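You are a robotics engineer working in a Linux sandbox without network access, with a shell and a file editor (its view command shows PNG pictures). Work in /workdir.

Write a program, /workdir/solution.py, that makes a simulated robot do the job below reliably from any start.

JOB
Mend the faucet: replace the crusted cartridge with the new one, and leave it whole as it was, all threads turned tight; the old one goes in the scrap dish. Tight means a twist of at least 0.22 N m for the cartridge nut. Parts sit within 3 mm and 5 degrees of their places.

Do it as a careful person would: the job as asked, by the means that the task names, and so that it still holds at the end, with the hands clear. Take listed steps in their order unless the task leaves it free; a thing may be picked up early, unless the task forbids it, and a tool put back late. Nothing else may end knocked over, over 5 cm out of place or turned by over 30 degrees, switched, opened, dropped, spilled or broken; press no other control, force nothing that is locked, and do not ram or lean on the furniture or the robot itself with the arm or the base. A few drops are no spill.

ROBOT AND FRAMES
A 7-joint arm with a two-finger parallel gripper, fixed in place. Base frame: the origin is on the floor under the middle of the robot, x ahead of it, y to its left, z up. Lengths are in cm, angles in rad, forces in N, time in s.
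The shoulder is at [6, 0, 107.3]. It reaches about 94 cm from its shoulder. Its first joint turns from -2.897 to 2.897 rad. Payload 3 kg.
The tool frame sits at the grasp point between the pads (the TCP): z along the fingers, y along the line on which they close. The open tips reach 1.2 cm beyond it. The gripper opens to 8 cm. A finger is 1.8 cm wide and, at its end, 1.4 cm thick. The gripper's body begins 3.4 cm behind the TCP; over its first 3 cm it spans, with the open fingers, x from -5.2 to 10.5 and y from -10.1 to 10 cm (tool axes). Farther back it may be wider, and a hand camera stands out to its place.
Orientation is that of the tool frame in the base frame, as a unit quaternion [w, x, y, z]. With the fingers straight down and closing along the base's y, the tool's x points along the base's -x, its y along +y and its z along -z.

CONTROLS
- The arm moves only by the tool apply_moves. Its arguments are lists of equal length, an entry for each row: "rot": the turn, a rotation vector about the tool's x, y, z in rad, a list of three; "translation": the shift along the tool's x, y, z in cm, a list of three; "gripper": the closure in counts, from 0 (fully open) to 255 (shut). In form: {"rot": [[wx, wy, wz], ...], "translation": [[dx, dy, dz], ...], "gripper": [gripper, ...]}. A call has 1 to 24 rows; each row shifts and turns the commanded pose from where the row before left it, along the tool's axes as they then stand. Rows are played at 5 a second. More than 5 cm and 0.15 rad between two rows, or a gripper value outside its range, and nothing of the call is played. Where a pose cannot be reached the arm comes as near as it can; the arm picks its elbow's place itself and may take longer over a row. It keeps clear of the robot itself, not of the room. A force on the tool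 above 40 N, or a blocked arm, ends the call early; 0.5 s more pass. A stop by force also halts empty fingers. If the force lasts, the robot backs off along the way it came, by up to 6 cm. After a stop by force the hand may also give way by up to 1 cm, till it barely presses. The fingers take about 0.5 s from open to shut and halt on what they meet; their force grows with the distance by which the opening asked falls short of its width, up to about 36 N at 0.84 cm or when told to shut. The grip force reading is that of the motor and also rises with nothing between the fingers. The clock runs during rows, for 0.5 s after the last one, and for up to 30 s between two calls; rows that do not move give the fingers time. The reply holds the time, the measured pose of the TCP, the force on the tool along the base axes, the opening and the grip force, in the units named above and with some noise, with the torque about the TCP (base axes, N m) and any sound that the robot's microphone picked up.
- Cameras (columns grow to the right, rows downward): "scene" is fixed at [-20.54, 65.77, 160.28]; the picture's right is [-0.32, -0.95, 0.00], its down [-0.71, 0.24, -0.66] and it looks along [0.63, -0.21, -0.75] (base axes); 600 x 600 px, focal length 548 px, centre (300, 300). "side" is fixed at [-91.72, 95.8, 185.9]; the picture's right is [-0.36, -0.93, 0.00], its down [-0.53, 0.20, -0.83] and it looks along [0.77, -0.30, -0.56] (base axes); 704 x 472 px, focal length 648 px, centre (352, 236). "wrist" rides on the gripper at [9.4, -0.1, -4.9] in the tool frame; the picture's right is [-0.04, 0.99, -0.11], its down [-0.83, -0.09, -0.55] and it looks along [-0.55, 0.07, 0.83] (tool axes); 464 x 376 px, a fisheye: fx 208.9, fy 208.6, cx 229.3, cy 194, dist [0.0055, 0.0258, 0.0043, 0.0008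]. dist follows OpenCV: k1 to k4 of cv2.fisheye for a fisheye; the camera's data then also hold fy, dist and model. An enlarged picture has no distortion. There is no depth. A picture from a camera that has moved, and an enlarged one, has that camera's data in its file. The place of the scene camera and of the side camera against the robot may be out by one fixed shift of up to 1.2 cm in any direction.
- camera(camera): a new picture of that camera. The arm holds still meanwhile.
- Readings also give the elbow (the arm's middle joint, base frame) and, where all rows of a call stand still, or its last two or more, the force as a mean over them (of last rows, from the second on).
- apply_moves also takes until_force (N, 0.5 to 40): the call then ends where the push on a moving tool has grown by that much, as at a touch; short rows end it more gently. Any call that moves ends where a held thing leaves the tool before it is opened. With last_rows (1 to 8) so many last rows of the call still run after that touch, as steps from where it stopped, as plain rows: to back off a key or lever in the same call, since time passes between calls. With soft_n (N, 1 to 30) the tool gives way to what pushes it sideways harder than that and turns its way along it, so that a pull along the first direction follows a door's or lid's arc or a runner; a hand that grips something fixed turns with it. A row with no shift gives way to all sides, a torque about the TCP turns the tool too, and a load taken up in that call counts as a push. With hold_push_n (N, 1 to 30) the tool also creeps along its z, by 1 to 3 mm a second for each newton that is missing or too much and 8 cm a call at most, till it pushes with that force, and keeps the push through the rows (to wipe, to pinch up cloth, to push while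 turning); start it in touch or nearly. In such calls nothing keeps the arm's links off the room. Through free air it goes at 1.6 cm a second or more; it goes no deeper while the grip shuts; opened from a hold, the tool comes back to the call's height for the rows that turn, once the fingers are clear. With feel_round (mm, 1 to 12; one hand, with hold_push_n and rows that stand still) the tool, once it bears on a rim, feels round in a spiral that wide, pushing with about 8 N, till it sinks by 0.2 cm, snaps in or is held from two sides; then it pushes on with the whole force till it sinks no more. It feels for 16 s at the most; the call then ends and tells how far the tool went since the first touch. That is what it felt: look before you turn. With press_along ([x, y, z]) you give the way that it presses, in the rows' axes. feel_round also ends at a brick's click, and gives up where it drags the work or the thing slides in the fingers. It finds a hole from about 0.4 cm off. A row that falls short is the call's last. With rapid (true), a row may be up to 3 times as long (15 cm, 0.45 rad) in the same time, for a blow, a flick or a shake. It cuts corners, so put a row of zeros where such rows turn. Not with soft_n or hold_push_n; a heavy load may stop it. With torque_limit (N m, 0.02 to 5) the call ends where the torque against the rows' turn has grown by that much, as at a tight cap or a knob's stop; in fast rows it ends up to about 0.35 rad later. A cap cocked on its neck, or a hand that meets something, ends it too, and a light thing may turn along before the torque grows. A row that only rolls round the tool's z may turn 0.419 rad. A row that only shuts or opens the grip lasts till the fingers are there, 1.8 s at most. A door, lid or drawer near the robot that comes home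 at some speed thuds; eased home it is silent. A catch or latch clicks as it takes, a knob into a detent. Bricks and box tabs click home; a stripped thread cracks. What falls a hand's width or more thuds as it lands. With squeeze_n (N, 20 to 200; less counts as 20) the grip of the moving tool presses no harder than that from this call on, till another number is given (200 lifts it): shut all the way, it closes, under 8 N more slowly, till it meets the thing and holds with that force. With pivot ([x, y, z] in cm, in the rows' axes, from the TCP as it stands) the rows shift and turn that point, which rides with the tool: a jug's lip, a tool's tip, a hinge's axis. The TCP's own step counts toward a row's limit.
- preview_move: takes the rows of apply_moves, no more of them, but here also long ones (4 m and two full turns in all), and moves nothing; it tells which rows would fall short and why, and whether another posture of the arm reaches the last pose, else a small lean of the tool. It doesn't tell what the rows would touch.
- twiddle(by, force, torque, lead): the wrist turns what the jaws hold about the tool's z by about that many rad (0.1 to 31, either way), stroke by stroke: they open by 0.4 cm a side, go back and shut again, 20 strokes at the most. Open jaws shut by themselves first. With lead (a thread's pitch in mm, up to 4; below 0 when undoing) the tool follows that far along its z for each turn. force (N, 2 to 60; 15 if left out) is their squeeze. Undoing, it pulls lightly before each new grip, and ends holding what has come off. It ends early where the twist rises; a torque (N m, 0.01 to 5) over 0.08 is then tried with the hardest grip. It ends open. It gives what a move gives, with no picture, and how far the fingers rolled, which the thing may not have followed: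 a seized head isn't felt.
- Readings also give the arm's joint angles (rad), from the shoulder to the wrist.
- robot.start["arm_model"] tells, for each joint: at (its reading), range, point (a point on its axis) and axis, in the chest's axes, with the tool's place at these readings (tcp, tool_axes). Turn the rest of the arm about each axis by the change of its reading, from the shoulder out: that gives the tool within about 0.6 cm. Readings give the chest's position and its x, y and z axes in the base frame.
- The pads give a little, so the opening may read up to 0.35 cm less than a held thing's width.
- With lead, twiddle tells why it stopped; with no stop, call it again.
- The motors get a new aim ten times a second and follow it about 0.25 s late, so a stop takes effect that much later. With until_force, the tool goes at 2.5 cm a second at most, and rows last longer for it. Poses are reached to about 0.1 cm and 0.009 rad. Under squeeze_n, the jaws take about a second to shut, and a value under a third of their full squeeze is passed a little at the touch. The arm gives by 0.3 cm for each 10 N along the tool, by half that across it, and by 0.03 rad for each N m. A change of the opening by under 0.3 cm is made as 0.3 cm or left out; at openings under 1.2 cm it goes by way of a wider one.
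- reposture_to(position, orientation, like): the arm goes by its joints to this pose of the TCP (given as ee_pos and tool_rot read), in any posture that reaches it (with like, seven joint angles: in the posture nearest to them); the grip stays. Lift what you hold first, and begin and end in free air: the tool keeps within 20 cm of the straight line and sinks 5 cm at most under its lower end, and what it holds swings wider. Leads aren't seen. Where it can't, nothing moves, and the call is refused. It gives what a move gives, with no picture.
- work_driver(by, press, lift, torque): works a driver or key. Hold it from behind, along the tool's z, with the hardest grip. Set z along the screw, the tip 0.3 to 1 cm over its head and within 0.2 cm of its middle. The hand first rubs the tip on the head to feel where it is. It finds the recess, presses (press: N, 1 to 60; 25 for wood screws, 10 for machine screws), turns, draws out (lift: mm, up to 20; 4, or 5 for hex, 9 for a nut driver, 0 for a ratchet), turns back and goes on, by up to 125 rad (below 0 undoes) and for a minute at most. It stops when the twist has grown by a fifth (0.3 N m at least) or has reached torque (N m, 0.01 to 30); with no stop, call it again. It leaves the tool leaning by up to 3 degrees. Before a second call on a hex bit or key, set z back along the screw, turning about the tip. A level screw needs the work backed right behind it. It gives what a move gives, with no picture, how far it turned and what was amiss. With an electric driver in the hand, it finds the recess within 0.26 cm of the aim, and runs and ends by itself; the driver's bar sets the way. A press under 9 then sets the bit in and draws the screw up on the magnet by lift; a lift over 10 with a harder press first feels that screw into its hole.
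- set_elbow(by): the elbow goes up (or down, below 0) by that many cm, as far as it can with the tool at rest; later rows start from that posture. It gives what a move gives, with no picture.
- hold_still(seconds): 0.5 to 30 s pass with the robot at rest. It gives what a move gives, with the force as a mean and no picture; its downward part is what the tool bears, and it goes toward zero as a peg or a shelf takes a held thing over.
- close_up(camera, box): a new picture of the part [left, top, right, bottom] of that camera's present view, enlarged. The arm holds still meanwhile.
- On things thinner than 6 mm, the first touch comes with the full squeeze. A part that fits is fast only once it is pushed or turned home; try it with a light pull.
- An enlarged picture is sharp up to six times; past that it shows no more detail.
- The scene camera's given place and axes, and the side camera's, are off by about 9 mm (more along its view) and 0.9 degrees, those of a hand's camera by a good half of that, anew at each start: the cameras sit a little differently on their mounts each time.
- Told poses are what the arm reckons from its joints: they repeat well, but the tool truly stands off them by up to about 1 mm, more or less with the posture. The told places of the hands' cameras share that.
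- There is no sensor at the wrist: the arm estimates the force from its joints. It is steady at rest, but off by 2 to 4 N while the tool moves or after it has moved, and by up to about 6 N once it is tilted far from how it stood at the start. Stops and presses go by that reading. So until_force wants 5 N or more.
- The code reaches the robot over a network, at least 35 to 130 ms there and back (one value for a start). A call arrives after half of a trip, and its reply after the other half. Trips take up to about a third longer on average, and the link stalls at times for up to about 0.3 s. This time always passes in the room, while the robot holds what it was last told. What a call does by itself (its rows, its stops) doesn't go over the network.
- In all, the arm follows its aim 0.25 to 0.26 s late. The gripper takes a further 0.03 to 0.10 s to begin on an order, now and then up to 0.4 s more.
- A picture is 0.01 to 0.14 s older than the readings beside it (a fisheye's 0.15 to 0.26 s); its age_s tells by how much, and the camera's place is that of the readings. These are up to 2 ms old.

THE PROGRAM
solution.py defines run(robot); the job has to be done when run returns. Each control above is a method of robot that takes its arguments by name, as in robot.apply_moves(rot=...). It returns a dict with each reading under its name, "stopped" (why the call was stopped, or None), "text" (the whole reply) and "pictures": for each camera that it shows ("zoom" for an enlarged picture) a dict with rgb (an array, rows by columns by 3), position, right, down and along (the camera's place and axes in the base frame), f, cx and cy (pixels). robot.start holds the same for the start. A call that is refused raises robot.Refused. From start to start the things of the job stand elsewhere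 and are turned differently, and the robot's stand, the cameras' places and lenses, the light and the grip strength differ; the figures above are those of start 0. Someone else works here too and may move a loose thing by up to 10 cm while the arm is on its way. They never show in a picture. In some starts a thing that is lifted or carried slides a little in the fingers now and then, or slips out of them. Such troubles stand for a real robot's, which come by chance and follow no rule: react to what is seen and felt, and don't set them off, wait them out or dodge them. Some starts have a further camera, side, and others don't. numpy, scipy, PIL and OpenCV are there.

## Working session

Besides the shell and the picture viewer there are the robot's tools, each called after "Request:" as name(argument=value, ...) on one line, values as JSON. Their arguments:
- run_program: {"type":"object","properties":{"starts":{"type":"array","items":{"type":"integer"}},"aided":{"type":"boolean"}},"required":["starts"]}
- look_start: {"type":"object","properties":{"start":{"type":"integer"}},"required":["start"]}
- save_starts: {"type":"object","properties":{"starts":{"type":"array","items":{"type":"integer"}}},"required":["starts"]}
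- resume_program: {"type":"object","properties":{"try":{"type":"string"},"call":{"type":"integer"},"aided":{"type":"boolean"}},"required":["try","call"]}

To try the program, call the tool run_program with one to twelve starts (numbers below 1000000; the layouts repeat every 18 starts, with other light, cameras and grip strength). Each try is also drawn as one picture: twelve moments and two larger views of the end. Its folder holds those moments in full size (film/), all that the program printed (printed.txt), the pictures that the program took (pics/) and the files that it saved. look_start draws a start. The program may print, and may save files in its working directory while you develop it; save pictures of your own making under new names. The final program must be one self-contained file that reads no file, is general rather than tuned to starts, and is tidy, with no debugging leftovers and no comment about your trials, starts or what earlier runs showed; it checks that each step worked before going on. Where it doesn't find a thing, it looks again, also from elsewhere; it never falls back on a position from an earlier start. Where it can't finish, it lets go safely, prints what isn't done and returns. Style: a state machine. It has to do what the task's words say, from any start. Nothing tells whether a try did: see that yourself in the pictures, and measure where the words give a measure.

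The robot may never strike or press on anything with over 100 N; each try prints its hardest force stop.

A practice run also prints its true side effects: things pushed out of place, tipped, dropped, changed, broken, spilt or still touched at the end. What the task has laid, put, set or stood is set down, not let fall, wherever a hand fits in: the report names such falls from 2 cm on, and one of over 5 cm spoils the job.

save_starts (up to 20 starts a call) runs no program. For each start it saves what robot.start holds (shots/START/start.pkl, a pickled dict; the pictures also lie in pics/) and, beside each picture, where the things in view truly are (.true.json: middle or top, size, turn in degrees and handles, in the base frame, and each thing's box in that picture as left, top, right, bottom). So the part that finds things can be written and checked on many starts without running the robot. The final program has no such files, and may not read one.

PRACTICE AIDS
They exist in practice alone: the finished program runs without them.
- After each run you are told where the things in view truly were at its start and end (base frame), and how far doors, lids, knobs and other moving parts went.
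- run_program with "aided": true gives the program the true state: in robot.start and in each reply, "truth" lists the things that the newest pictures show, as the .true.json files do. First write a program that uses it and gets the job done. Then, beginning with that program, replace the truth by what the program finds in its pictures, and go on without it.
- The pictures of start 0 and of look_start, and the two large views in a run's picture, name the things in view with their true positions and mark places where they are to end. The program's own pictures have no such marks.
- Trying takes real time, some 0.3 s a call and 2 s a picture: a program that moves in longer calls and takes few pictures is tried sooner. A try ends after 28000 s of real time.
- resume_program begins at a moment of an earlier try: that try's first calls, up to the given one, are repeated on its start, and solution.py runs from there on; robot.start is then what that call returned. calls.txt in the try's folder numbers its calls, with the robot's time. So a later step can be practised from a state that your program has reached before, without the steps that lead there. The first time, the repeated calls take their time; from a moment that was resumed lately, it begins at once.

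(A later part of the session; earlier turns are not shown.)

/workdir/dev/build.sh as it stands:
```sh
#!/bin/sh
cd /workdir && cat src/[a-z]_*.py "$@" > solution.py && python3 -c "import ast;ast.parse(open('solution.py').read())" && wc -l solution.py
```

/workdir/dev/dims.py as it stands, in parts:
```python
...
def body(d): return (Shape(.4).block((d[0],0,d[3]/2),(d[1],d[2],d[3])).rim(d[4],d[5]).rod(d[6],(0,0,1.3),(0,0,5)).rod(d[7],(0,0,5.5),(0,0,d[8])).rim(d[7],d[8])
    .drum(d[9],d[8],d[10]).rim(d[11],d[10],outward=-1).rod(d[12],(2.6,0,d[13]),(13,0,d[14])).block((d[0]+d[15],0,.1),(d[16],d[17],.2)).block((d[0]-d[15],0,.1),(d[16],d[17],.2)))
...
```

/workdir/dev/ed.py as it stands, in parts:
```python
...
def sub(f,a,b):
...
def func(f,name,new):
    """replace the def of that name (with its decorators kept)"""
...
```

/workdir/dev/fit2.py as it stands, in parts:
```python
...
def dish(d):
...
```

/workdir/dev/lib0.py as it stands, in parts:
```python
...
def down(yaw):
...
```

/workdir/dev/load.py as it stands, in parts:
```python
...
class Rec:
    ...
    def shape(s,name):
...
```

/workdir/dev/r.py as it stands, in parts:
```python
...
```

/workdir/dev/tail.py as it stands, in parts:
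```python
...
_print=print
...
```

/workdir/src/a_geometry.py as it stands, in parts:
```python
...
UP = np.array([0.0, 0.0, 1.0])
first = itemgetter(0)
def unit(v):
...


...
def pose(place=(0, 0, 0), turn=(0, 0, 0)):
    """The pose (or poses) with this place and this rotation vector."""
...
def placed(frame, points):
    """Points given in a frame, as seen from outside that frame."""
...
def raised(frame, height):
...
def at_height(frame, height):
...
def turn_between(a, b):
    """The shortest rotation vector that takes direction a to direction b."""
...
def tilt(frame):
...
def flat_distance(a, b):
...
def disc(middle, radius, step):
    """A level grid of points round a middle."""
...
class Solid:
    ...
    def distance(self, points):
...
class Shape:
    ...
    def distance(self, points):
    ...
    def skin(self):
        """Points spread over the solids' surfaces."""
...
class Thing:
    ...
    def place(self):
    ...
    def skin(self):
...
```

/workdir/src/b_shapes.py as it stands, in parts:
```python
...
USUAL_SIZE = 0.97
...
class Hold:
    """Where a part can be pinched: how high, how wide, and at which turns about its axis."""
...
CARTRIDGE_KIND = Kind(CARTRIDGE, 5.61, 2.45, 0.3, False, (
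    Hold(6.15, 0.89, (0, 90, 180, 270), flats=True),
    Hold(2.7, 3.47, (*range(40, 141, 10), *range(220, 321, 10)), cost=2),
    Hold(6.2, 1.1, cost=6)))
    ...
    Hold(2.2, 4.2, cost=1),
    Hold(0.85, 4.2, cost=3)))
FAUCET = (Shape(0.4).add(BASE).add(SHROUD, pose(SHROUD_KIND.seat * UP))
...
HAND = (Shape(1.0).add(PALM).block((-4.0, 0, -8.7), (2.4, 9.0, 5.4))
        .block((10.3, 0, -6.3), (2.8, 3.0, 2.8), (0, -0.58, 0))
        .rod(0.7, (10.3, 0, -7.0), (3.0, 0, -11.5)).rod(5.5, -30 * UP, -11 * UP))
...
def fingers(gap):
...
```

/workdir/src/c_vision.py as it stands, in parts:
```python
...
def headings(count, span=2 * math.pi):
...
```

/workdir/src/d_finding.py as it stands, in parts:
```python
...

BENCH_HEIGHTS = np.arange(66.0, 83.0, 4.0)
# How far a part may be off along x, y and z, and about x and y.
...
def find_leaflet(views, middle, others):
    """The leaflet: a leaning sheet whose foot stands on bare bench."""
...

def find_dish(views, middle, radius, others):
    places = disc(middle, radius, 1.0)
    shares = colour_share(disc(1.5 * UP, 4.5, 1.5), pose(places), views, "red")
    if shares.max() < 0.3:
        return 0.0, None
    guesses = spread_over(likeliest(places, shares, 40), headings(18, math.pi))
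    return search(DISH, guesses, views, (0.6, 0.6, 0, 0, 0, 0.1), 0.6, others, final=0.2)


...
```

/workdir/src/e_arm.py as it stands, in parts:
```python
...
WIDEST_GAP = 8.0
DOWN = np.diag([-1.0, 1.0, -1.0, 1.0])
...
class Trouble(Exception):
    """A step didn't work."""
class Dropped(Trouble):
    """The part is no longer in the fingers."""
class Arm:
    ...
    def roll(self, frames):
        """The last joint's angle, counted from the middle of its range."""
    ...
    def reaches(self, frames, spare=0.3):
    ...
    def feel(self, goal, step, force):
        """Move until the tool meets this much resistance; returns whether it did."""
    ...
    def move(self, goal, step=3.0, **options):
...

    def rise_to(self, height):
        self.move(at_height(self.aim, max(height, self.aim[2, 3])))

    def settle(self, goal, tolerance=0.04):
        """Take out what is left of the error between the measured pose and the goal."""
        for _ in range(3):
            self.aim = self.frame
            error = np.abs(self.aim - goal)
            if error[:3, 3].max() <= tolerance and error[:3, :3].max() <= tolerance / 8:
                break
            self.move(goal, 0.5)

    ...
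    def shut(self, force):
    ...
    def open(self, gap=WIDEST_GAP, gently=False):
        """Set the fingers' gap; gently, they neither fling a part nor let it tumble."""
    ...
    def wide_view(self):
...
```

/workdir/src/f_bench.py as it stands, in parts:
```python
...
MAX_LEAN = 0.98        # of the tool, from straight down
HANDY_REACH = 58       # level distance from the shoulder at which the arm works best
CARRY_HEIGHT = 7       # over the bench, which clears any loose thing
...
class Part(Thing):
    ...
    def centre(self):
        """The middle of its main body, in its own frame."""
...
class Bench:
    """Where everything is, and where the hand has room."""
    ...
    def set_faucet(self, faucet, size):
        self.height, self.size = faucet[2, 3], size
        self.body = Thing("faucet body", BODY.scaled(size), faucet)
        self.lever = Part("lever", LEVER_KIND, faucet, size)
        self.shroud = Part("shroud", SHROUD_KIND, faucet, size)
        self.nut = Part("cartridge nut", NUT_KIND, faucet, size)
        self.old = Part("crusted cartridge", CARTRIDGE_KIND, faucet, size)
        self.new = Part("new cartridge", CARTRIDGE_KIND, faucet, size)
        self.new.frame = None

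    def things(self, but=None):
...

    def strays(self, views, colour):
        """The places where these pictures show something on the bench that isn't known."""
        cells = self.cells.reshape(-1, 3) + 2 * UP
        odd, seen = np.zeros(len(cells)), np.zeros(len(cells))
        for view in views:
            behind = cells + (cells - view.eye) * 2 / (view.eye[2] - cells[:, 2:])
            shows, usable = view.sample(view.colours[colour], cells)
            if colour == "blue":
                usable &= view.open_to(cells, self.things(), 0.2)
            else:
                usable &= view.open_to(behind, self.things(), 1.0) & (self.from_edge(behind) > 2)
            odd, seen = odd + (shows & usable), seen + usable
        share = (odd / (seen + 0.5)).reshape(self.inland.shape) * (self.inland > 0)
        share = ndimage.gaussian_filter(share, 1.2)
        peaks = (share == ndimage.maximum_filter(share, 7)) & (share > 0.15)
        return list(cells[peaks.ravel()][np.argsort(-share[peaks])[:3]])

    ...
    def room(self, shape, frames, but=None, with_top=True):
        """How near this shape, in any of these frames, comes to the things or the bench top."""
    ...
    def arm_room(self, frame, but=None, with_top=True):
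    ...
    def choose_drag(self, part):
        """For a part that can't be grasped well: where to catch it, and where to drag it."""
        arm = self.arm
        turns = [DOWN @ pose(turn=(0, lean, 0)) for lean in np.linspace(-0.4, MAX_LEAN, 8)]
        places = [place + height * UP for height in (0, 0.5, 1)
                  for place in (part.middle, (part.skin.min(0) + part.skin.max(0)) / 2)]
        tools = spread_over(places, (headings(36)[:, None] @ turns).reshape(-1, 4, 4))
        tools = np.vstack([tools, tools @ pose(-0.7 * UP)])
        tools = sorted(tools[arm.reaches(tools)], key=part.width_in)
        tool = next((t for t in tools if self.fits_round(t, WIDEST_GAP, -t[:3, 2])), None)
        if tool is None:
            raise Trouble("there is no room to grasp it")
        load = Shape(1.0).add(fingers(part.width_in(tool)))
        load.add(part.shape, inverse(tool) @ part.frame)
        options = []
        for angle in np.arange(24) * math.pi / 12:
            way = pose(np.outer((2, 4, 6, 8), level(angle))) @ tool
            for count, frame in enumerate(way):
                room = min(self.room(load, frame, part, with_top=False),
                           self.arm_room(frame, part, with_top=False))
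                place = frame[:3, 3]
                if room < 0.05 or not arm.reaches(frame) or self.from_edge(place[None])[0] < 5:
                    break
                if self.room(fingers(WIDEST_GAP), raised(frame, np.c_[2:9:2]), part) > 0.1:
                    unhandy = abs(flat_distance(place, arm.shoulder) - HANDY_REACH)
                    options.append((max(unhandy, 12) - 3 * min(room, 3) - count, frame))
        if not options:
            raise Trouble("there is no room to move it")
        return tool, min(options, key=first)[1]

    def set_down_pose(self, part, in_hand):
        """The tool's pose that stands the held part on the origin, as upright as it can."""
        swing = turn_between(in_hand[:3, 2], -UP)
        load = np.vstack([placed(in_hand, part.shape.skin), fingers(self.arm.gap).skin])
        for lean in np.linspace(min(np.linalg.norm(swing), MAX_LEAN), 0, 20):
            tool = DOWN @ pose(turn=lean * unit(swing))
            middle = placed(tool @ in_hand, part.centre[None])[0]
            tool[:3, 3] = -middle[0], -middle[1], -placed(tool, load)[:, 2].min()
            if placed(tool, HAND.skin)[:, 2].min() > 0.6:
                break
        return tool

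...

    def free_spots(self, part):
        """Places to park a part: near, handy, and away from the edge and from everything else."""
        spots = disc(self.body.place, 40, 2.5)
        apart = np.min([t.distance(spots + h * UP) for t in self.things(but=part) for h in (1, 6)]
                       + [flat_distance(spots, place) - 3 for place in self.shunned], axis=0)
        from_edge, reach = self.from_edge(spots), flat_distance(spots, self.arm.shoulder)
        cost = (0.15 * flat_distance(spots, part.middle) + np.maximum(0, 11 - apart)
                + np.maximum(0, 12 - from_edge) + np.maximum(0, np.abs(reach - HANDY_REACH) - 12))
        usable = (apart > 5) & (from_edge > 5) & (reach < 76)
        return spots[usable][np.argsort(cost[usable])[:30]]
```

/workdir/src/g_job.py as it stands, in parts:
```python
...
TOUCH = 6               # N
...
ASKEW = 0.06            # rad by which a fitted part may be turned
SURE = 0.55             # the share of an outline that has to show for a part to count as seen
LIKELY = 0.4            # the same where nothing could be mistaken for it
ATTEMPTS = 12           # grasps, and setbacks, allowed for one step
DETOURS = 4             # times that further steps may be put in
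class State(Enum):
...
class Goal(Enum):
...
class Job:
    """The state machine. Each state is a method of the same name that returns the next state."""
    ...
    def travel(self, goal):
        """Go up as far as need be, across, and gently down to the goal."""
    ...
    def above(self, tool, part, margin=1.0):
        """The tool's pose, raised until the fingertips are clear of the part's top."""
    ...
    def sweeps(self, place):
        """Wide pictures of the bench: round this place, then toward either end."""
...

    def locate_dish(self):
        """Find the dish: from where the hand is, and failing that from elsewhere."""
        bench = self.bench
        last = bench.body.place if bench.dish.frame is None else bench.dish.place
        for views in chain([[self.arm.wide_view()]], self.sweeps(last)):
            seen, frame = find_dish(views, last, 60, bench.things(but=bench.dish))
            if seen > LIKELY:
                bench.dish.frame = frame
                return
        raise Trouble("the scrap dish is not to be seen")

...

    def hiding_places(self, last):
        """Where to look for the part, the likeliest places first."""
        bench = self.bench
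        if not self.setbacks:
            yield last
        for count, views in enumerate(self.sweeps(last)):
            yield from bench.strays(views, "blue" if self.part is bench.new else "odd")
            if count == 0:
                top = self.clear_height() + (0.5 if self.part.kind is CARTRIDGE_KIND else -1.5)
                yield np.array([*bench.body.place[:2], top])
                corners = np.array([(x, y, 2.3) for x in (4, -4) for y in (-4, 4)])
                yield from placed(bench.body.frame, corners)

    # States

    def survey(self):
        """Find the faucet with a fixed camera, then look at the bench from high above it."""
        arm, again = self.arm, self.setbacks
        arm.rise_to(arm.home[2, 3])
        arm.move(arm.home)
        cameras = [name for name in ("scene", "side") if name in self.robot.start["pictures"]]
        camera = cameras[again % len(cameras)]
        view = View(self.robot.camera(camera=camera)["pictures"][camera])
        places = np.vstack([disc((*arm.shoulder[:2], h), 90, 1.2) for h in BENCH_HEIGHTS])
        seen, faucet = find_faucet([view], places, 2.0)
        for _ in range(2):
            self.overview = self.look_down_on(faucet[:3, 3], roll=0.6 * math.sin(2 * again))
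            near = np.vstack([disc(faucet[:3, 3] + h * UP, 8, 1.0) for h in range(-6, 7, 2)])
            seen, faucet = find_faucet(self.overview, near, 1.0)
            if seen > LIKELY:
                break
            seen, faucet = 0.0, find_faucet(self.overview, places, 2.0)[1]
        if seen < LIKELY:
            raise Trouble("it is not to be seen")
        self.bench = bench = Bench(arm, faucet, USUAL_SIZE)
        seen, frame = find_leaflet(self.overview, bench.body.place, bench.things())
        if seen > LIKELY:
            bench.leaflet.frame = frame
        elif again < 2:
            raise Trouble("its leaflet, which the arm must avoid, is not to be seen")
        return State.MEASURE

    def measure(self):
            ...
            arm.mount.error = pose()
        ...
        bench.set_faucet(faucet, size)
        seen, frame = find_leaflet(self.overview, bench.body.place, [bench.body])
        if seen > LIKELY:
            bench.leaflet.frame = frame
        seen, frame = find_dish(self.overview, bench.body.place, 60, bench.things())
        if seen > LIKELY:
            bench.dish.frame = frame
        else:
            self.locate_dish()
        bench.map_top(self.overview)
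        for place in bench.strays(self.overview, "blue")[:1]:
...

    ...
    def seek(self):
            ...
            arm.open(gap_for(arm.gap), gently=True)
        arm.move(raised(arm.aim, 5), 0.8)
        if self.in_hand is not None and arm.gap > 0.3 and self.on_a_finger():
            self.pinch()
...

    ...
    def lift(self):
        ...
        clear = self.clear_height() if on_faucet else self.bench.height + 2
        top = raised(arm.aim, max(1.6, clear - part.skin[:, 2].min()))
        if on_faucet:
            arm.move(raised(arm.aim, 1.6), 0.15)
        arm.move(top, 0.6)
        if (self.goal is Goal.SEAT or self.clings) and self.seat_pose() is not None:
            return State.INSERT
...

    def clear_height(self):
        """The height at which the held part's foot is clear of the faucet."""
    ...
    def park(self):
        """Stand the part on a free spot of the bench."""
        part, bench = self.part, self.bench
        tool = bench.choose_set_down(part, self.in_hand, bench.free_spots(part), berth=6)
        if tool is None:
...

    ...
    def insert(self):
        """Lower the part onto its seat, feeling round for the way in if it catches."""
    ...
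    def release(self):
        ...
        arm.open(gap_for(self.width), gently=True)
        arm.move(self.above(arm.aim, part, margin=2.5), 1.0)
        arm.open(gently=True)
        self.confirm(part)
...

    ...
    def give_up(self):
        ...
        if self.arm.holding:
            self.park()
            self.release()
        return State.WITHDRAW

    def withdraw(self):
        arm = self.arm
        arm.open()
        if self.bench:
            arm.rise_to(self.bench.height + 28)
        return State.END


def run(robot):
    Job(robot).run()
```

```bash
cd /workdir && python3 dev/r.py 051_start131 0 0 | grep crusted | grep -v inspect | sed 's/crusted c//' | head -32; echo; python3 dev/r.py 051_start133 0 0 | grep best | awk 'NR%2==1' | head -24
```

```text
34 confirm  b=0.85 (37.1,64.0,79.8) t0 T [37.0, 63.9, 83.3] t0
42 best  b=0.25 (49.9,23.1,77.8) t103 T [45.8, 47.2, 76.2] t90
47 best  b=0.73 (44.2,50.1,76.0) t90 T [45.8, 47.2, 76.2] t90
57 best  b=0.23 (56.5,28.0,75.8) t92 T [45.8, 47.2, 76.2] t90
64 best  b=0.23 (49.5,23.2,78.6) t118 T [45.8, 47.2, 76.2] t90
70 best  b=0.71 (44.2,50.2,76.1) t90 T [45.8, 47.2, 76.2] t90
72 best  b=0.25 (56.9,28.0,75.9) t90 T [45.8, 47.2, 76.2] t90
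78 best  b=0.23 (55.3,18.7,76.1) t90 T [45.8, 47.2, 76.2] t90
87 best  b=0.71 (44.3,50.2,76.0) t90 T [45.8, 47.2, 76.2] t90
94 best  b=0.23 (56.4,27.3,77.4) t105 T [45.8, 47.2, 76.2] t90
100 best  b=0.24 (49.7,23.0,77.7) t102 T [45.8, 47.2, 76.2] t90
105 best  b=0.25 (68.5,49.1,75.3) t113 T [45.8, 47.2, 76.2] t90
109 best  b=0.66 (37.1,64.1,82.3) t178 T [45.8, 47.2, 76.2] t90
112 best  b=0.69 (37.2,64.0,82.2) t172 T [45.8, 47.2, 76.2] t90
115 best  b=0.61 (37.1,64.0,82.3) t176 T [45.8, 47.2, 76.2] t90
121 best  b=0.54 (36.4,62.7,75.6) t8 T [45.8, 47.2, 76.2] t90
126 best  b=0.45 (37.9,63.5,79.9) t163 T [45.8, 47.2, 76.2] t90
130 best  b=0.45 (37.1,63.5,83.1) t149 T [45.8, 47.2, 76.2] t90
135 best  b=0.48 (37.3,63.0,80.0) t167 T [45.8, 47.2, 76.2] t90
141 best  b=0.46 (38.3,63.4,80.6) t166 T [45.8, 47.2, 76.2] t90
147 best  b=0.55 (37.3,65.1,79.7) t173 T [45.8, 47.2, 76.2] t90
153 best  b=0.46 (37.0,64.7,80.1) t160 T [45.8, 47.2, 76.2] t90
159 best  b=0.22 (56.9,27.9,75.9) t90 T [45.8, 47.2, 76.2] t90
165 best  b=0.71 (44.2,50.2,76.0) t90 T [45.8, 47.2, 76.2] t90
171 best  b=0.25 (56.8,27.9,75.7) t87 T [45.8, 47.2, 76.2] t90
178 best  b=0.24 (50.8,28.4,77.8) t116 T [45.8, 47.2, 76.2] t90
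183 best  b=0.73 (44.2,50.2,76.0) t89 T [45.8, 47.2, 76.2] t90
189 best  b=0.25 (56.9,28.1,76.1) t91 T [45.8, 47.2, 76.2] t90
192 best  b=0.22 (55.4,18.7,76.1) t90 T [45.8, 47.2, 76.2] t90
201 best  b=0.73 (44.2,50.2,76.0) t90 T [45.8, 47.2, 76.2] t90
207 best  b=0.25 (56.9,28.1,76.0) t90 T [45.8, 47.2, 76.2] t90
214 best  b=0.25 (49.7,23.0,77.8) t103 T [45.8, 47.2, 76.2] t90

18 best lever b=0.86 (9.6,68.1,76.2) t180 T [7.1, 70.6, 74.7] t180
43 best lever b=0.76 (-1.4,69.1,75.5) t89 T [0.7, 72.2, 74.9] t90
64 best lever b=0.85 (-5.0,73.8,76.2) t180 T [-1.8, 75.3, 74.7] t180
89 best new c b=0.79 (10.4,51.0,73.5) t0 T [10.5, 51.1, 76.6] t0
118 best shroud b=0.88 (54.9,48.1,73.5) t0 T [54.9, 48.1, 75.1] t0
139 best lever b=0.79 (-1.7,70.2,75.5) t90 T [-5.3, 69.6, 74.9] t90
163 best lever b=0.78 (0.9,71.3,75.5) t90 T [-2.8, 70.8, 74.9] t90
187 best lever b=0.78 (0.9,71.2,75.5) t89 T [-2.8, 70.5, 74.9] t90
209 best lever b=0.79 (1.3,71.3,75.4) t88 T [-2.3, 70.5, 74.9] t90
227 best lever b=0.79 (1.2,70.9,75.5) t90 T [-2.5, 70.3, 74.9] t90
```

```bash
cd /workdir && cat > /tmp/e.py <<'EOF'
exec(open('/workdir/dev/ed.py').read())
sub('b','''    Hold(0.85, 4.2, cost=3)))''','''    Hold(0.8, 4.2, (80, 90, 100, 260, 270, 280), cost=2),
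    Hold(0.35, 4.2, (80, 90, 100, 260, 270, 280), cost=4),
    Hold(0.8, 4.2, cost=8)))''')
sub('e','''    def settle(self, goal''','''    def back_off(self, distance):
        self.move(self.aim @ pose(-distance * UP), 0.8)

    def settle(self, goal''')
sub('e','''    def rise_to(self, height):
        self.move(at_height(self.aim, max(height, self.aim[2, 3])))''','''    def rise_to(self, height, step=3.0):
        self.move(at_height(self.aim, max(height, self.aim[2, 3])), step)''')
sub('f','''                if self.room(fingers(WIDEST_GAP), raised(frame, np.c_[2:9:2]), part) > 0.1:
                    unhandy = abs(flat_distance(place, arm.shoulder) - HANDY_REACH)
                    options.append((max(unhandy, 12) - 3 * min(room, 3) - count, frame))
''','''                options.append((self.unhandy(place) - 3 * min(room, 3) - count, frame))
''')
func('f','set_down_pose','''    def stances(self, part, in_hand):
        """Tool poses that put the held part down on the origin: upright, or else on its side."""
        swing = turn_between(in_hand[:3, 2], -UP)
        load = np.vstack([placed(in_hand, part.shape.skin), fingers(self.arm.gap).skin])
        tilts = sorted(np.linspace(0, math.pi, 33),
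                       key=lambda t: t if t < RIGHTS_ITSELF else 1 + abs(t - math.pi / 2))
        for lean in np.linalg.norm(swing) - tilts:
            tool = DOWN @ pose(turn=lean * unit(swing))
            middle = placed(tool @ in_hand, part.centre[None])[0]
            tool[:3, 3] = -middle[0], -middle[1], -placed(tool, load)[:, 2].min()
            if abs(lean) < MAX_LEAN and placed(tool, HAND.skin)[:, 2].min() > 0.5:
                yield tool
''')
func('f','choose_set_down','''    def can_right(self, frames):
        """Whether a part that lies on its side like this can be grasped so as to stand it up."""
        toward_top = np.outer(np.arctan2(frames[:, 1, 2], frames[:, 0, 2]), UP)
        tools = pose(frames[:, :3, 3], toward_top) @ DOWN @ pose(turn=(0, 0.6, 0))
        return self.arm.reaches(tools, spare=2) & (np.abs(self.arm.roll(tools)) < 2.2)

    def choose_set_down(self, part, in_hand, spots, berth):
        """A reachable pose, if any, that puts the part on one of these spots, best first."""
        best = (np.inf, None)
        for stance in self.stances(part, in_hand):
            for rank, spot in enumerate(spots):
                tools = pose(spot) @ headings(18) @ stance
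                tools = tools[self.arm.reaches(tools, spare=1)]
                costs = 0.02 * rank + 0.3 * np.abs(self.arm.roll(tools))
                if tilt(stance @ in_hand) > RIGHTS_ITSELF and len(tools):
                    costs += 5 * ~self.can_right(tools @ in_hand)
                for cost, tool in sorted(zip(costs, tools), key=first):
                    if cost < best[0]:
                        cost += self.crowding(part, tool @ in_hand, tool, berth)
                        best = min(best, (cost, tool), key=first)
            if best[1] is not None:
                break
        return best[1]

    def crowding(self, part, frame, tool, berth):
        """How much room is lacking round the hand and round the part that it sets down."""
        spare = self.arm_room(tool, but=part, with_top=False)
        clear = min(self.room(part.shape, raised(frame, 0.1), but=part, with_top=False),
                    self.from_edge(placed(frame, part.shape.skin)).min())
        if spare < 0.5 or clear < 0:
            return np.inf
        return max(0.0, 3 - spare) + max(0.0, berth - clear)
''')
func('f','free_spots','''    def free_spots(self, part):
        """Places to park a part: near, handy, and away from the edge and from everything else."""
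        spots = disc(self.body.place, 40, 2.5)
        apart = np.min([t.distance(spots + h * UP) for t in self.things(but=part) for h in (1, 6)]
                       + [flat_distance(spots, place) - 3 for place in self.shunned], axis=0)
        from_edge = self.from_edge(spots)
        cost = (0.15 * flat_distance(spots, part.middle) + np.maximum(0, 11 - apart)
                + np.maximum(0, 12 - from_edge) - 0.1 * from_edge + self.unhandy(spots))
        usable = (apart > 5) & (from_edge > 5) & (self.unhandy(spots) < 6)
        return spots[usable][np.argsort(cost[usable])[:30]]
''')
sub('f','''    def strays(self, views, colour):''','''    def unhandy(self, places):
        """How far these places lie outside the ring in which the arm works best."""
        return np.maximum(0, np.abs(flat_distance(places, self.arm.shoulder) - HANDY_REACH) - 12)

    def spot_dish(self, views):
        """Take the dish's place from these pictures; returns whether they show it."""
        seen, frame = find_dish(views, self.body.place, self.things(but=self.dish))
        if seen > LIKELY:
            self.dish.frame = frame
        return seen > LIKELY

    def spot_leaflet(self, views):
        seen, frame = find_leaflet(views, self.body.place, self.things(but=self.leaflet))
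        if seen > LIKELY:
            self.leaflet.frame = frame
        return seen > LIKELY

    def strays(self, views, colour):''')
sub('d','''def find_dish(views, middle, radius, others):
    places = disc(middle, radius, 1.0)''','''def find_dish(views, middle, others):
    """The scrap dish, which is the one large red thing on the bench."""
    places = disc(middle, 65, 1.0)''')
sub('g','''SURE = 0.55             # the share of an outline that has to show for a part to count as seen
LIKELY = 0.4            # the same where nothing could be mistaken for it
''','')
sub('d','''BENCH_HEIGHTS =''','''SURE = 0.55     # the share of an outline that has to show for a part to count as seen
LIKELY = 0.4    # the same where nothing could be mistaken for it
BENCH_HEIGHTS =''')
sub('f','''HANDY_REACH = 58 ''','''RIGHTS_ITSELF = 0.55   # the tilt from which a part that is let go still settles upright
HANDY_REACH = 58 ''')
func('g','locate_dish','''    def locate_dish(self, views):
        """Find the dish in these pictures, and failing that from elsewhere."""
        bench = self.bench
        if not any(bench.spot_dish(v) for v in chain([views], self.sweeps(bench.body.place))):
            raise Trouble("the scrap dish is not to be seen")
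''')
sub('g','''        seen, frame = find_leaflet(self.overview, bench.body.place, bench.things())
        if seen > LIKELY:
            bench.leaflet.frame = frame
        elif again < 2:
''','''        if not self.bench.spot_leaflet(self.overview) and again < 2:
''')
sub('g','self.bench = bench = Bench(arm, faucet, USUAL_SIZE)','self.bench = Bench(arm, faucet, USUAL_SIZE)')
sub('g','''        seen, frame = find_leaflet(self.overview, bench.body.place, [bench.body])
        if seen > LIKELY:
            bench.leaflet.frame = frame
        seen, frame = find_dish(self.overview, bench.body.place, 60, bench.things())
        if seen > LIKELY:
            bench.dish.frame = frame
        else:
            self.locate_dish()
''','''        bench.spot_leaflet(self.overview)
        self.locate_dish(self.overview)
''')
sub('g','''        self.locate_dish()
''','''        self.locate_dish([self.arm.wide_view()])
''')
func('g','hiding_places','''    def hiding_places(self, last):
        """Where to look for the part, the likeliest places first."""
        bench = self.bench
        yield last
        for count, views in enumerate(self.sweeps(last)):
            bench.spot_dish(views)
            yield from bench.strays(views, "blue" if self.part is bench.new else "odd")
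            if count == 0:
                top = self.clear_height() + (0.5 if self.part.kind is CARTRIDGE_KIND else -1.5)
                yield np.array([*bench.body.place[:2], top])
                yield bench.dish.place + 2 * UP
                corners = np.array([(x, y, 2.3) for x in (4, -4) for y in (-4, 4)])
                yield from placed(bench.body.frame, corners)
''')
sub('g','''        arm.move(raised(arm.aim, 5), 0.8)
''','''        arm.back_off(5)
''')
sub('g','''        arm.move(self.above(arm.aim, part, margin=2.5), 1.0)
''','''        arm.back_off(3)
        arm.move(self.above(arm.aim, part, margin=2.5), 1.0)
''')
sub('g','''        top = raised(arm.aim, max(1.6, clear - part.skin[:, 2].min()))
        if on_faucet:
            arm.move(raised(arm.aim, 1.6), 0.15)
        arm.move(top, 0.6)
''','''        top = arm.aim[2, 3] + clear - part.skin[:, 2].min()
        if on_faucet:
            arm.rise_to(min(top, arm.aim[2, 3] + 1.6), 0.15)
        arm.rise_to(top, 0.6)
''')
sub('g','''            self.park()
            self.release()
''','''            self.park()
''')
func('g','withdraw','''    def withdraw(self):
        """Take the hand away; it opens only once what it holds bears on something."""
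        arm, bench = self.arm, self.bench
        if arm.holding:
            arm.feel(at_height(arm.aim, bench.height), 0.3, TOUCH)
        arm.open(gently=True)
        if bench:
            arm.back_off(3)
            arm.rise_to(bench.height + 28)
        return State.END
''')
EOF
python3 /tmp/e.py; tail -8 src/g_job.py; cat > dev/x6.py <<'EOF'

# ======== righting test: tumble each parked cover a few times ========
_travel=Job.travel; _rng=np.random.default_rng(); _cnt={}; _arm=[True]
_ver=Job.verify
def _v(j):
    part=j.part; n=len(j.steps); s=_ver(j)
    if len(j.steps)<n:
        _arm[0]=True
        if _t.time()-_T0>1100 or part is j.bench.old: return State.WITHDRAW
        if _cnt.get(part.name,0)<(4 if part is j.bench.lever else 2): j.steps.insert(0,(part,Goal.BENCH))
    return s
Job.verify=_v
_sd=Job.set_down
def _s(j,tool):
    arm=j.arm
    if not _arm[0]: return _sd(j,tool)
    _arm[0]=False; _cnt[j.part.name]=_cnt.get(j.part.name,0)+1
    mid=raised(tool,7 if j.part is j.bench.lever else 3)
    for _ in range(60):
        g=mid@pose(turn=_rng.uniform(-2,2)*UP)@pose(turn=(_rng.choice([-1,1])*_rng.uniform(.6,.9),0,0) if j.part is j.bench.lever else (0,_rng.uniform(1.0,1.3),0))
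        if arm.reaches(g) and j.bench.arm_room(g,j.part)>.5: j.travel(g); break
    arm.open(); arm.back_off(5); arm.move(raised(tool,12)); arm.shut(28)
    raise Dropped('TEST let go')
Job.set_down=_s
def print(*a,**k):
    s=str(a[0])
    if s.startswith('calls') or 'nowhere' in s: _print(*a,**k)
EOF
dev/build.sh dev/tail.py dev/x6.py
```

```text
        if bench:
            arm.back_off(3)
            arm.rise_to(bench.height + 28)
        return State.END


def run(robot):
    Job(robot).run()
1976 solution.py
```

Request:
run_program(starts=[129,131,133,136,137,139], aided=true)

```text
start 129: the program ran to its end; ended at 1142 s after 575 calls; force stops 8, the hardest at 49 N; side effects: none; picture: runs/052_start129/film.png
truly, at the start (base frame, cm): new cartridge middle [18.2, 78.4, 77.6], turned -160.0 degrees; faucet shroud middle [30.4, 71.5, 82.4], turned -41.0 degrees; faucet lever middle [33.0, 69.2, 85.6], turned -41.0 degrees; faucet scrap top [46.6, 47.6, 74.8], turned -25.0 degrees; scrap dish middle [46.6, 47.6, 75.8], turned -25.0 degrees
truly, at the end (base frame, cm): new cartridge middle [18.2, 78.4, 77.6], turned -160.0 degrees; faucet shroud middle [30.4, 71.5, 82.4], turned -41.0 degrees; faucet lever middle [44.2, 58.7, 75.7], turned -153.0 degrees; crusted cartridge middle [30.3, 71.4, 82.9], turned -41.0 degrees; faucet scrap top [46.5, 47.5, 74.8], turned -24.0 degrees; scrap dish middle [46.5, 47.5, 75.8], turned -24.0 degrees; leaflet middle [60.5, 86.7, 88.2], turned -56.0 degrees
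calls 575 pics 101 real 843

start 131: the program ran to its end; ended at 1381 s after 681 calls; force stops 0; side effects: none; picture: runs/052_start131/film.png
truly, at the start (base frame, cm): new cartridge middle [14.8, 79.1, 77.9], turned -84.0 degrees; faucet shroud middle [37.1, 64.0, 82.8], turned -51.0 degrees; faucet lever middle [39.4, 61.2, 86.1], turned -51.0 degrees; faucet scrap top [50.2, 39.8, 74.9], turned 0.0 degrees
truly, at the end (base frame, cm): new cartridge middle [14.8, 79.1, 77.9], turned -84.0 degrees; cartridge nut middle [7.3, 74.1, 75.7], turned 108.0 degrees; faucet shroud middle [15.1, 69.2, 76.3], turned -55.0 degrees; faucet lever middle [54.3, 25.1, 75.9], turned -37.0 degrees; crusted cartridge middle [37.0, 63.9, 83.3], turned -51.0 degrees; faucet scrap top [50.2, 39.8, 74.9], turned 0.0 degrees
calls 681 pics 124 real 1153

start 133: the program ran to its end; ended at 605 s after 356 calls; force stops 0; side effects: none; picture: runs/052_start133/film.png
truly, at the start (base frame, cm): new cartridge middle [10.5, 51.1, 76.6], turned 115.0 degrees; faucet shroud middle [26.0, 54.0, 81.4], turned -49.0 degrees; faucet lever middle [28.3, 51.4, 84.6], turned -49.0 degrees; faucet scrap top [45.2, 33.5, 73.8], turned -93.0 degrees
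truly, at the end (base frame, cm): new cartridge middle [10.5, 51.1, 76.6], turned 115.0 degrees; faucet shroud middle [26.0, 54.0, 81.4], turned -49.0 degrees; faucet lever middle [56.0, 28.6, 74.7], turned -137.0 degrees; crusted cartridge middle [25.8, 53.9, 81.9], turned -49.0 degrees; faucet scrap top [45.2, 33.5, 73.8], turned -93.0 degrees; scrap dish middle [45.2, 33.5, 74.9], turned -93.0 degrees
calls 356 pics 65 real 443

start 136: the program ran to its end; ended at 1416 s after 794 calls; force stops 0; side effects: none; picture: runs/052_start136/film.png
truly, at the start (base frame, cm): new cartridge middle [34.4, 43.1, 76.3], turned -30.0 degrees; faucet shroud middle [38.5, 50.8, 81.0], turned -49.0 degrees; faucet lever middle [40.7, 48.2, 84.2], turned -49.0 degrees; faucet scrap top [55.0, 17.7, 73.5], turned -30.0 degrees; scrap dish middle [55.0, 17.7, 74.6], turned -30.0 degrees
truly, at the end (base frame, cm): new cartridge middle [34.4, 43.1, 76.3], turned -30.0 degrees; cartridge nut middle [38.4, 68.3, 74.2], turned -126.0 degrees; faucet shroud middle [61.2, 43.3, 74.8], turned -140.0 degrees; faucet lever middle [20.7, 56.6, 74.4], turned 69.0 degrees; crusted cartridge middle [38.4, 50.8, 81.6], turned -49.0 degrees; faucet scrap top [55.0, 17.7, 73.5], turned -30.0 degrees; leaflet middle [63.9, 73.8, 86.3], turned -54.0 degrees
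calls 794 pics 149 real 1116

start 137: the program ran to its end; ended at 1515 s after 818 calls; force stops 0; side effects: none; picture: runs/052_start137/film.png
truly, at the start (base frame, cm): new cartridge middle [44.5, 75.4, 78.0], turned 2.0 degrees; faucet shroud middle [61.6, 36.8, 82.7], turned -76.0 degrees; faucet lever middle [62.4, 33.4, 85.9], turned -76.0 degrees; faucet scrap top [57.8, 6.1, 75.3], turned -57.0 degrees; scrap dish middle [57.8, 6.1, 76.4], turned -57.0 degrees
truly, at the end (base frame, cm): new cartridge middle [44.5, 75.4, 78.0], turned 2.0 degrees; cartridge nut middle [75.7, 24.3, 76.0], turned -147.0 degrees; faucet shroud middle [49.1, 29.4, 76.5], turned 46.0 degrees; faucet lever middle [76.6, 1.8, 76.2], turned 51.0 degrees; crusted cartridge middle [61.4, 36.7, 83.2], turned -76.0 degrees; faucet scrap top [57.7, 6.1, 75.3], turned -58.0 degrees; leaflet middle [98.0, 39.6, 87.4], turned -72.0 degrees; scrap dish middle [57.7, 6.1, 76.4], turned -58.0 degrees
calls 818 pics 151 real 1238

start 139: the program ran to its end; ended at 1443 s after 813 calls; force stops 1, the hardest at 40 N; side effects: faucet shroud on the floor; picture: runs/052_start139/film.png
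truly, at the start (base frame, cm): new cartridge middle [4.2, 51.7, 77.0], turned 100.0 degrees; faucet shroud middle [16.5, 59.7, 81.9], turned -32.0 degrees; faucet lever middle [19.5, 57.8, 85.2], turned -32.0 degrees; faucet scrap top [26.9, 39.5, 74.2], turned -46.0 degrees; scrap dish middle [26.9, 39.5, 75.2], turned -46.0 degrees
truly, at the end (base frame, cm): new cartridge middle [4.2, 51.7, 77.0], turned 100.0 degrees; faucet shroud middle [-212.3, -98.1, 2.5], turned 166.0 degrees; faucet lever middle [1.7, 77.0, 75.1], turned 76.0 degrees; faucet scrap top [26.9, 39.5, 74.2], turned -46.0 degrees
The shroud is nowhere to be seen.
calls 813 pics 159 real 1105
```

```bash
cd /workdir && ls && ls dev runs | tail -80 && wc -l src/*.py && cat dev/build.sh dev/tail.py dev/x6.py dev/v.sh dev/w.sh
```

```text
dev
pics
runs
shots
solution.py
src
start0
037_start104
037_start109
037_start111
038_start100
038_start103
038_start105
038_start108
038_start109
038_start111
038_start14
038_start4
039_start100
039_start101
039_start105
039_start108
039_start109
039_start111
039_start14
039_start4
040_start102
041_start102
042_start102
043_start104
044_start112
044_start113
044_start114
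044_start115
044_start116
044_start117
044_start118
044_start119
044_start120
044_start121
044_start122
044_start123
045_start115
046_start116
047_start116
048_start124
048_start125
048_start126
048_start127
048_start128
048_start129
048_start130
048_start131
048_start132
048_start133
048_start134
048_start135
049_start110
049_start114
049_start128
049_start129
049_start132
049_start3
050_start110
050_start112
050_start114
050_start119
050_start120
050_start128
050_start132
050_start3
051_start126
051_start128
051_start129
051_start130
051_start131
051_start132
051_start133
051_start136
051_start137
051_start138
052_start129
052_start131
052_start133
052_start136
052_start137
052_start139
  249 src/a_geometry.py
   91 src/b_shapes.py
  281 src/c_vision.py
  134 src/d_finding.py
  231 src/e_arm.py
  325 src/f_bench.py
  575 src/g_job.py
 1886 total
#!/bin/sh
cd /workdir && cat src/[a-z]_*.py "$@" > solution.py && python3 -c "import ast;ast.parse(open('solution.py').read())" && wc -l solution.py


# ======== development recorder ========
import faulthandler, pickle, sys, time as _t
_T0=_t.time()
_LOG=open('log.txt','w'); _REC=[]; _J=[None]
def _log(*a):
    _LOG.write(" ".join(map(str,a))+"\n"); _LOG.flush()
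def _f(F): return 'None' if F is None else f"({F[0,3]:.2f},{F[1,3]:.2f},{F[2,3]:.2f}) y{math.degrees(heading(F)):.1f} t{math.degrees(tilt(F)):.1f}"
class _Spy:
    def __init__(s,r): s._r=r; s.start=r.start; s.Refused=r.Refused; s.truth={}; s.n=0; s.pics=0; s._see(r.start)
    def _see(s,r):
        for t in r.get('truth') or []: s.truth[t['name']]=t
    def __getattr__(s,name):
        def f(**k):
            faulthandler.dump_traceback_later(240,exit=True,file=_LOG)
            if _t.time()-_T0>3600: raise SystemExit('too long')
            r=getattr(s._r,name)(**k); s.n+=1; s._see(r)
            if r.get('pictures'): s.pics+=1
            if name not in('hold_still','camera','close_up','preview_move'):
                o={a:b for a,b in k.items() if a not in('rot','translation','gripper')}
                _log(f"      {s.n} {name[:7]} t={r['time_s']} n={len(k.get('rot',[]))} {o or ''} p={r['ee_pos']} F={r['force']} gap={r['finger_gap']} j7={r['joint angles'][6]} j3={r['joint angles'][2]} cy={s.truth.get('new cartridge',{}).get('yaw')}",r.get('heard') or '',r.get('fingers rolled') or '',(r['stopped'] or '')[:70])
            return r
        return f
def _true(name):
    for k,t in _J[0].robot.truth.items():
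        if name in k and 'centre' in t:
            c=np.array(t['centre']); y=math.radians(t['yaw'])
            if name=='lever' and t['tilt']<5: c=c-(t['size'][0]-t['size'][1])/2*level(y)
            return f"TRUE ({c[0]:.2f},{c[1]:.2f},{t['foot_top_z'][0]}) y{t['yaw']} t{t['tilt']}"
    return ''
_search=search
def search(shape,guesses,views,*a,**k):
    t=_t.time(); r=_search(shape,guesses,views,*a,**k)
    _log(f"    search<{sys._getframe(1).f_code.co_name} pic{_J[0].robot.pics} b={r[0]:.2f} {_f(r[1])} n={len(guesses)} {_t.time()-t:.1f}s",_true(_J[0].part.name) if _J[0].steps else '')
    _REC.append(('fit',sys._getframe(1).f_code.co_name,_J[0].part.name if _J[0].steps else '',[v._id for v in views],r,{t.name:t.frame for t in _J[0].bench.things()} if _J[0].bench else {},_J[0].bench.size if _J[0].bench else 1,_J[0].arm.mount.error))
    return r
_init=View.__init__
def _vinit(s,picture,mount=None,blockers=()):
    _init(s,picture,mount,blockers); s._id=len(_REC); j=_J[0]
    p=dict(picture); p['rgb']=cv2.imencode('.jpg',s.rgb,[1,98,7,0x111111])[1]
    _REC.append(('view',p,(j.arm.frame,j.arm.gap) if blockers else None,dict(j.robot.truth) if j else {}))
View.__init__=_vinit
def _wrap(name):
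    f=getattr(Job,name)
    def g(s):
        _log(f"{name.upper()} n={s.robot.n}",*((s.part.name,_f(s.part.frame),_true(s.part.name)) if s.steps else ()))
        try: r=f(s)
        except Exception as e: _log('  !!',repr(e)); raise
        if name=='measure':
            b=s.bench; _log('  MEASURED',_f(b.body.frame),f'size {b.size:.3f} lever {11.6*b.size:.2f}',np.round(s.arm.mount.error[:3,3],2),_true('shroud'),s.robot.truth.get('faucet scrap',{}).get('top'),s.robot.truth.get('faucet lever',{}).get('size'),s.robot.truth.get('faucet lever',{}).get('foot_top_z'),'\n  leaflet',_f(None if b.leaflet.frame is None else b.leaflet.frame@pose((0,9.5,0))),_true('leaflet'),'\n  dish',_f(b.dish.frame),'new',_f(b.new.frame),_true('new'))
        return r
    setattr(Job,name,g)
for _s in State:
    if _s is not State.END: _wrap(_s.name.lower())
_print=print
def print(*a,**k):
    if k or not str(a[0]).startswith('The ') or 'mended' in a[0]: _print(*a,**k)
def run(robot):
    t=_t.time(); j=_J[0]=Job(_Spy(robot))
    try: j.run()
    finally:
        pickle.dump(_REC,open('rec.pkl','wb')); print('calls',j.robot.n,'pics',j.robot.pics,'real',round(_t.time()-t))

# ======== righting test: tumble each parked cover a few times ========
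_travel=Job.travel; _rng=np.random.default_rng(); _cnt={}; _arm=[True]
_ver=Job.verify
def _v(j):
    part=j.part; n=len(j.steps); s=_ver(j)
    if len(j.steps)<n:
        _arm[0]=True
        if _t.time()-_T0>1100 or part is j.bench.old: return State.WITHDRAW
        if _cnt.get(part.name,0)<(4 if part is j.bench.lever else 2): j.steps.insert(0,(part,Goal.BENCH))
    return s
Job.verify=_v
_sd=Job.set_down
def _s(j,tool):
    arm=j.arm
    if not _arm[0]: return _sd(j,tool)
    _arm[0]=False; _cnt[j.part.name]=_cnt.get(j.part.name,0)+1
    mid=raised(tool,7 if j.part is j.bench.lever else 3)
    for _ in range(60):
        g=mid@pose(turn=_rng.uniform(-2,2)*UP)@pose(turn=(_rng.choice([-1,1])*_rng.uniform(.6,.9),0,0) if j.part is j.bench.lever else (0,_rng.uniform(1.0,1.3),0))
        if arm.reaches(g) and j.bench.arm_room(g,j.part)>.5: j.travel(g); break
    arm.open(); arm.back_off(5); arm.move(raised(tool,12)); arm.shut(28)
    raise Dropped('TEST let go')
Job.set_down=_s
def print(*a,**k):
    s=str(a[0])
    if s.startswith('calls') or 'nowhere' in s: _print(*a,**k)
#!/bin/sh
# v.sh RUN FROM_REGEX NLINES [all]
awk "/$2/{f=1} f" /workdir/runs/$1/log.txt | { if [ -z "$4" ]; then grep -v "^      "; else cat; fi; } | grep -v "search<best.*b=0.[0-4]" | sed -e 's/j7=.*cy=[-0-9.None]*//; s/apply_m t=//; s/ n=[0-9]* [0-9.]*s / /; s/^ *//; s/search<//' | cut -c1-135 | head -$3
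#!/bin/sh
# w.sh RUN NLINES : troubles with the following SEEK/VERIFY lines
awk '/^[A-Z_]+ n=/{st=$1" "$2} /!!/{s=$0; sub(/ *!! [A-Za-z]*/,"",s); print "!",st,substr(s,1,48); w=1} w&&/^(VERIFY|GIVE_UP)/{print; w=0}' /workdir/runs/$1/log.txt | sed 's/cartridge/c/g; s/TRUE/T/' | uniq | sed -n "${3:-1},$2p" | cut -c1-110
```

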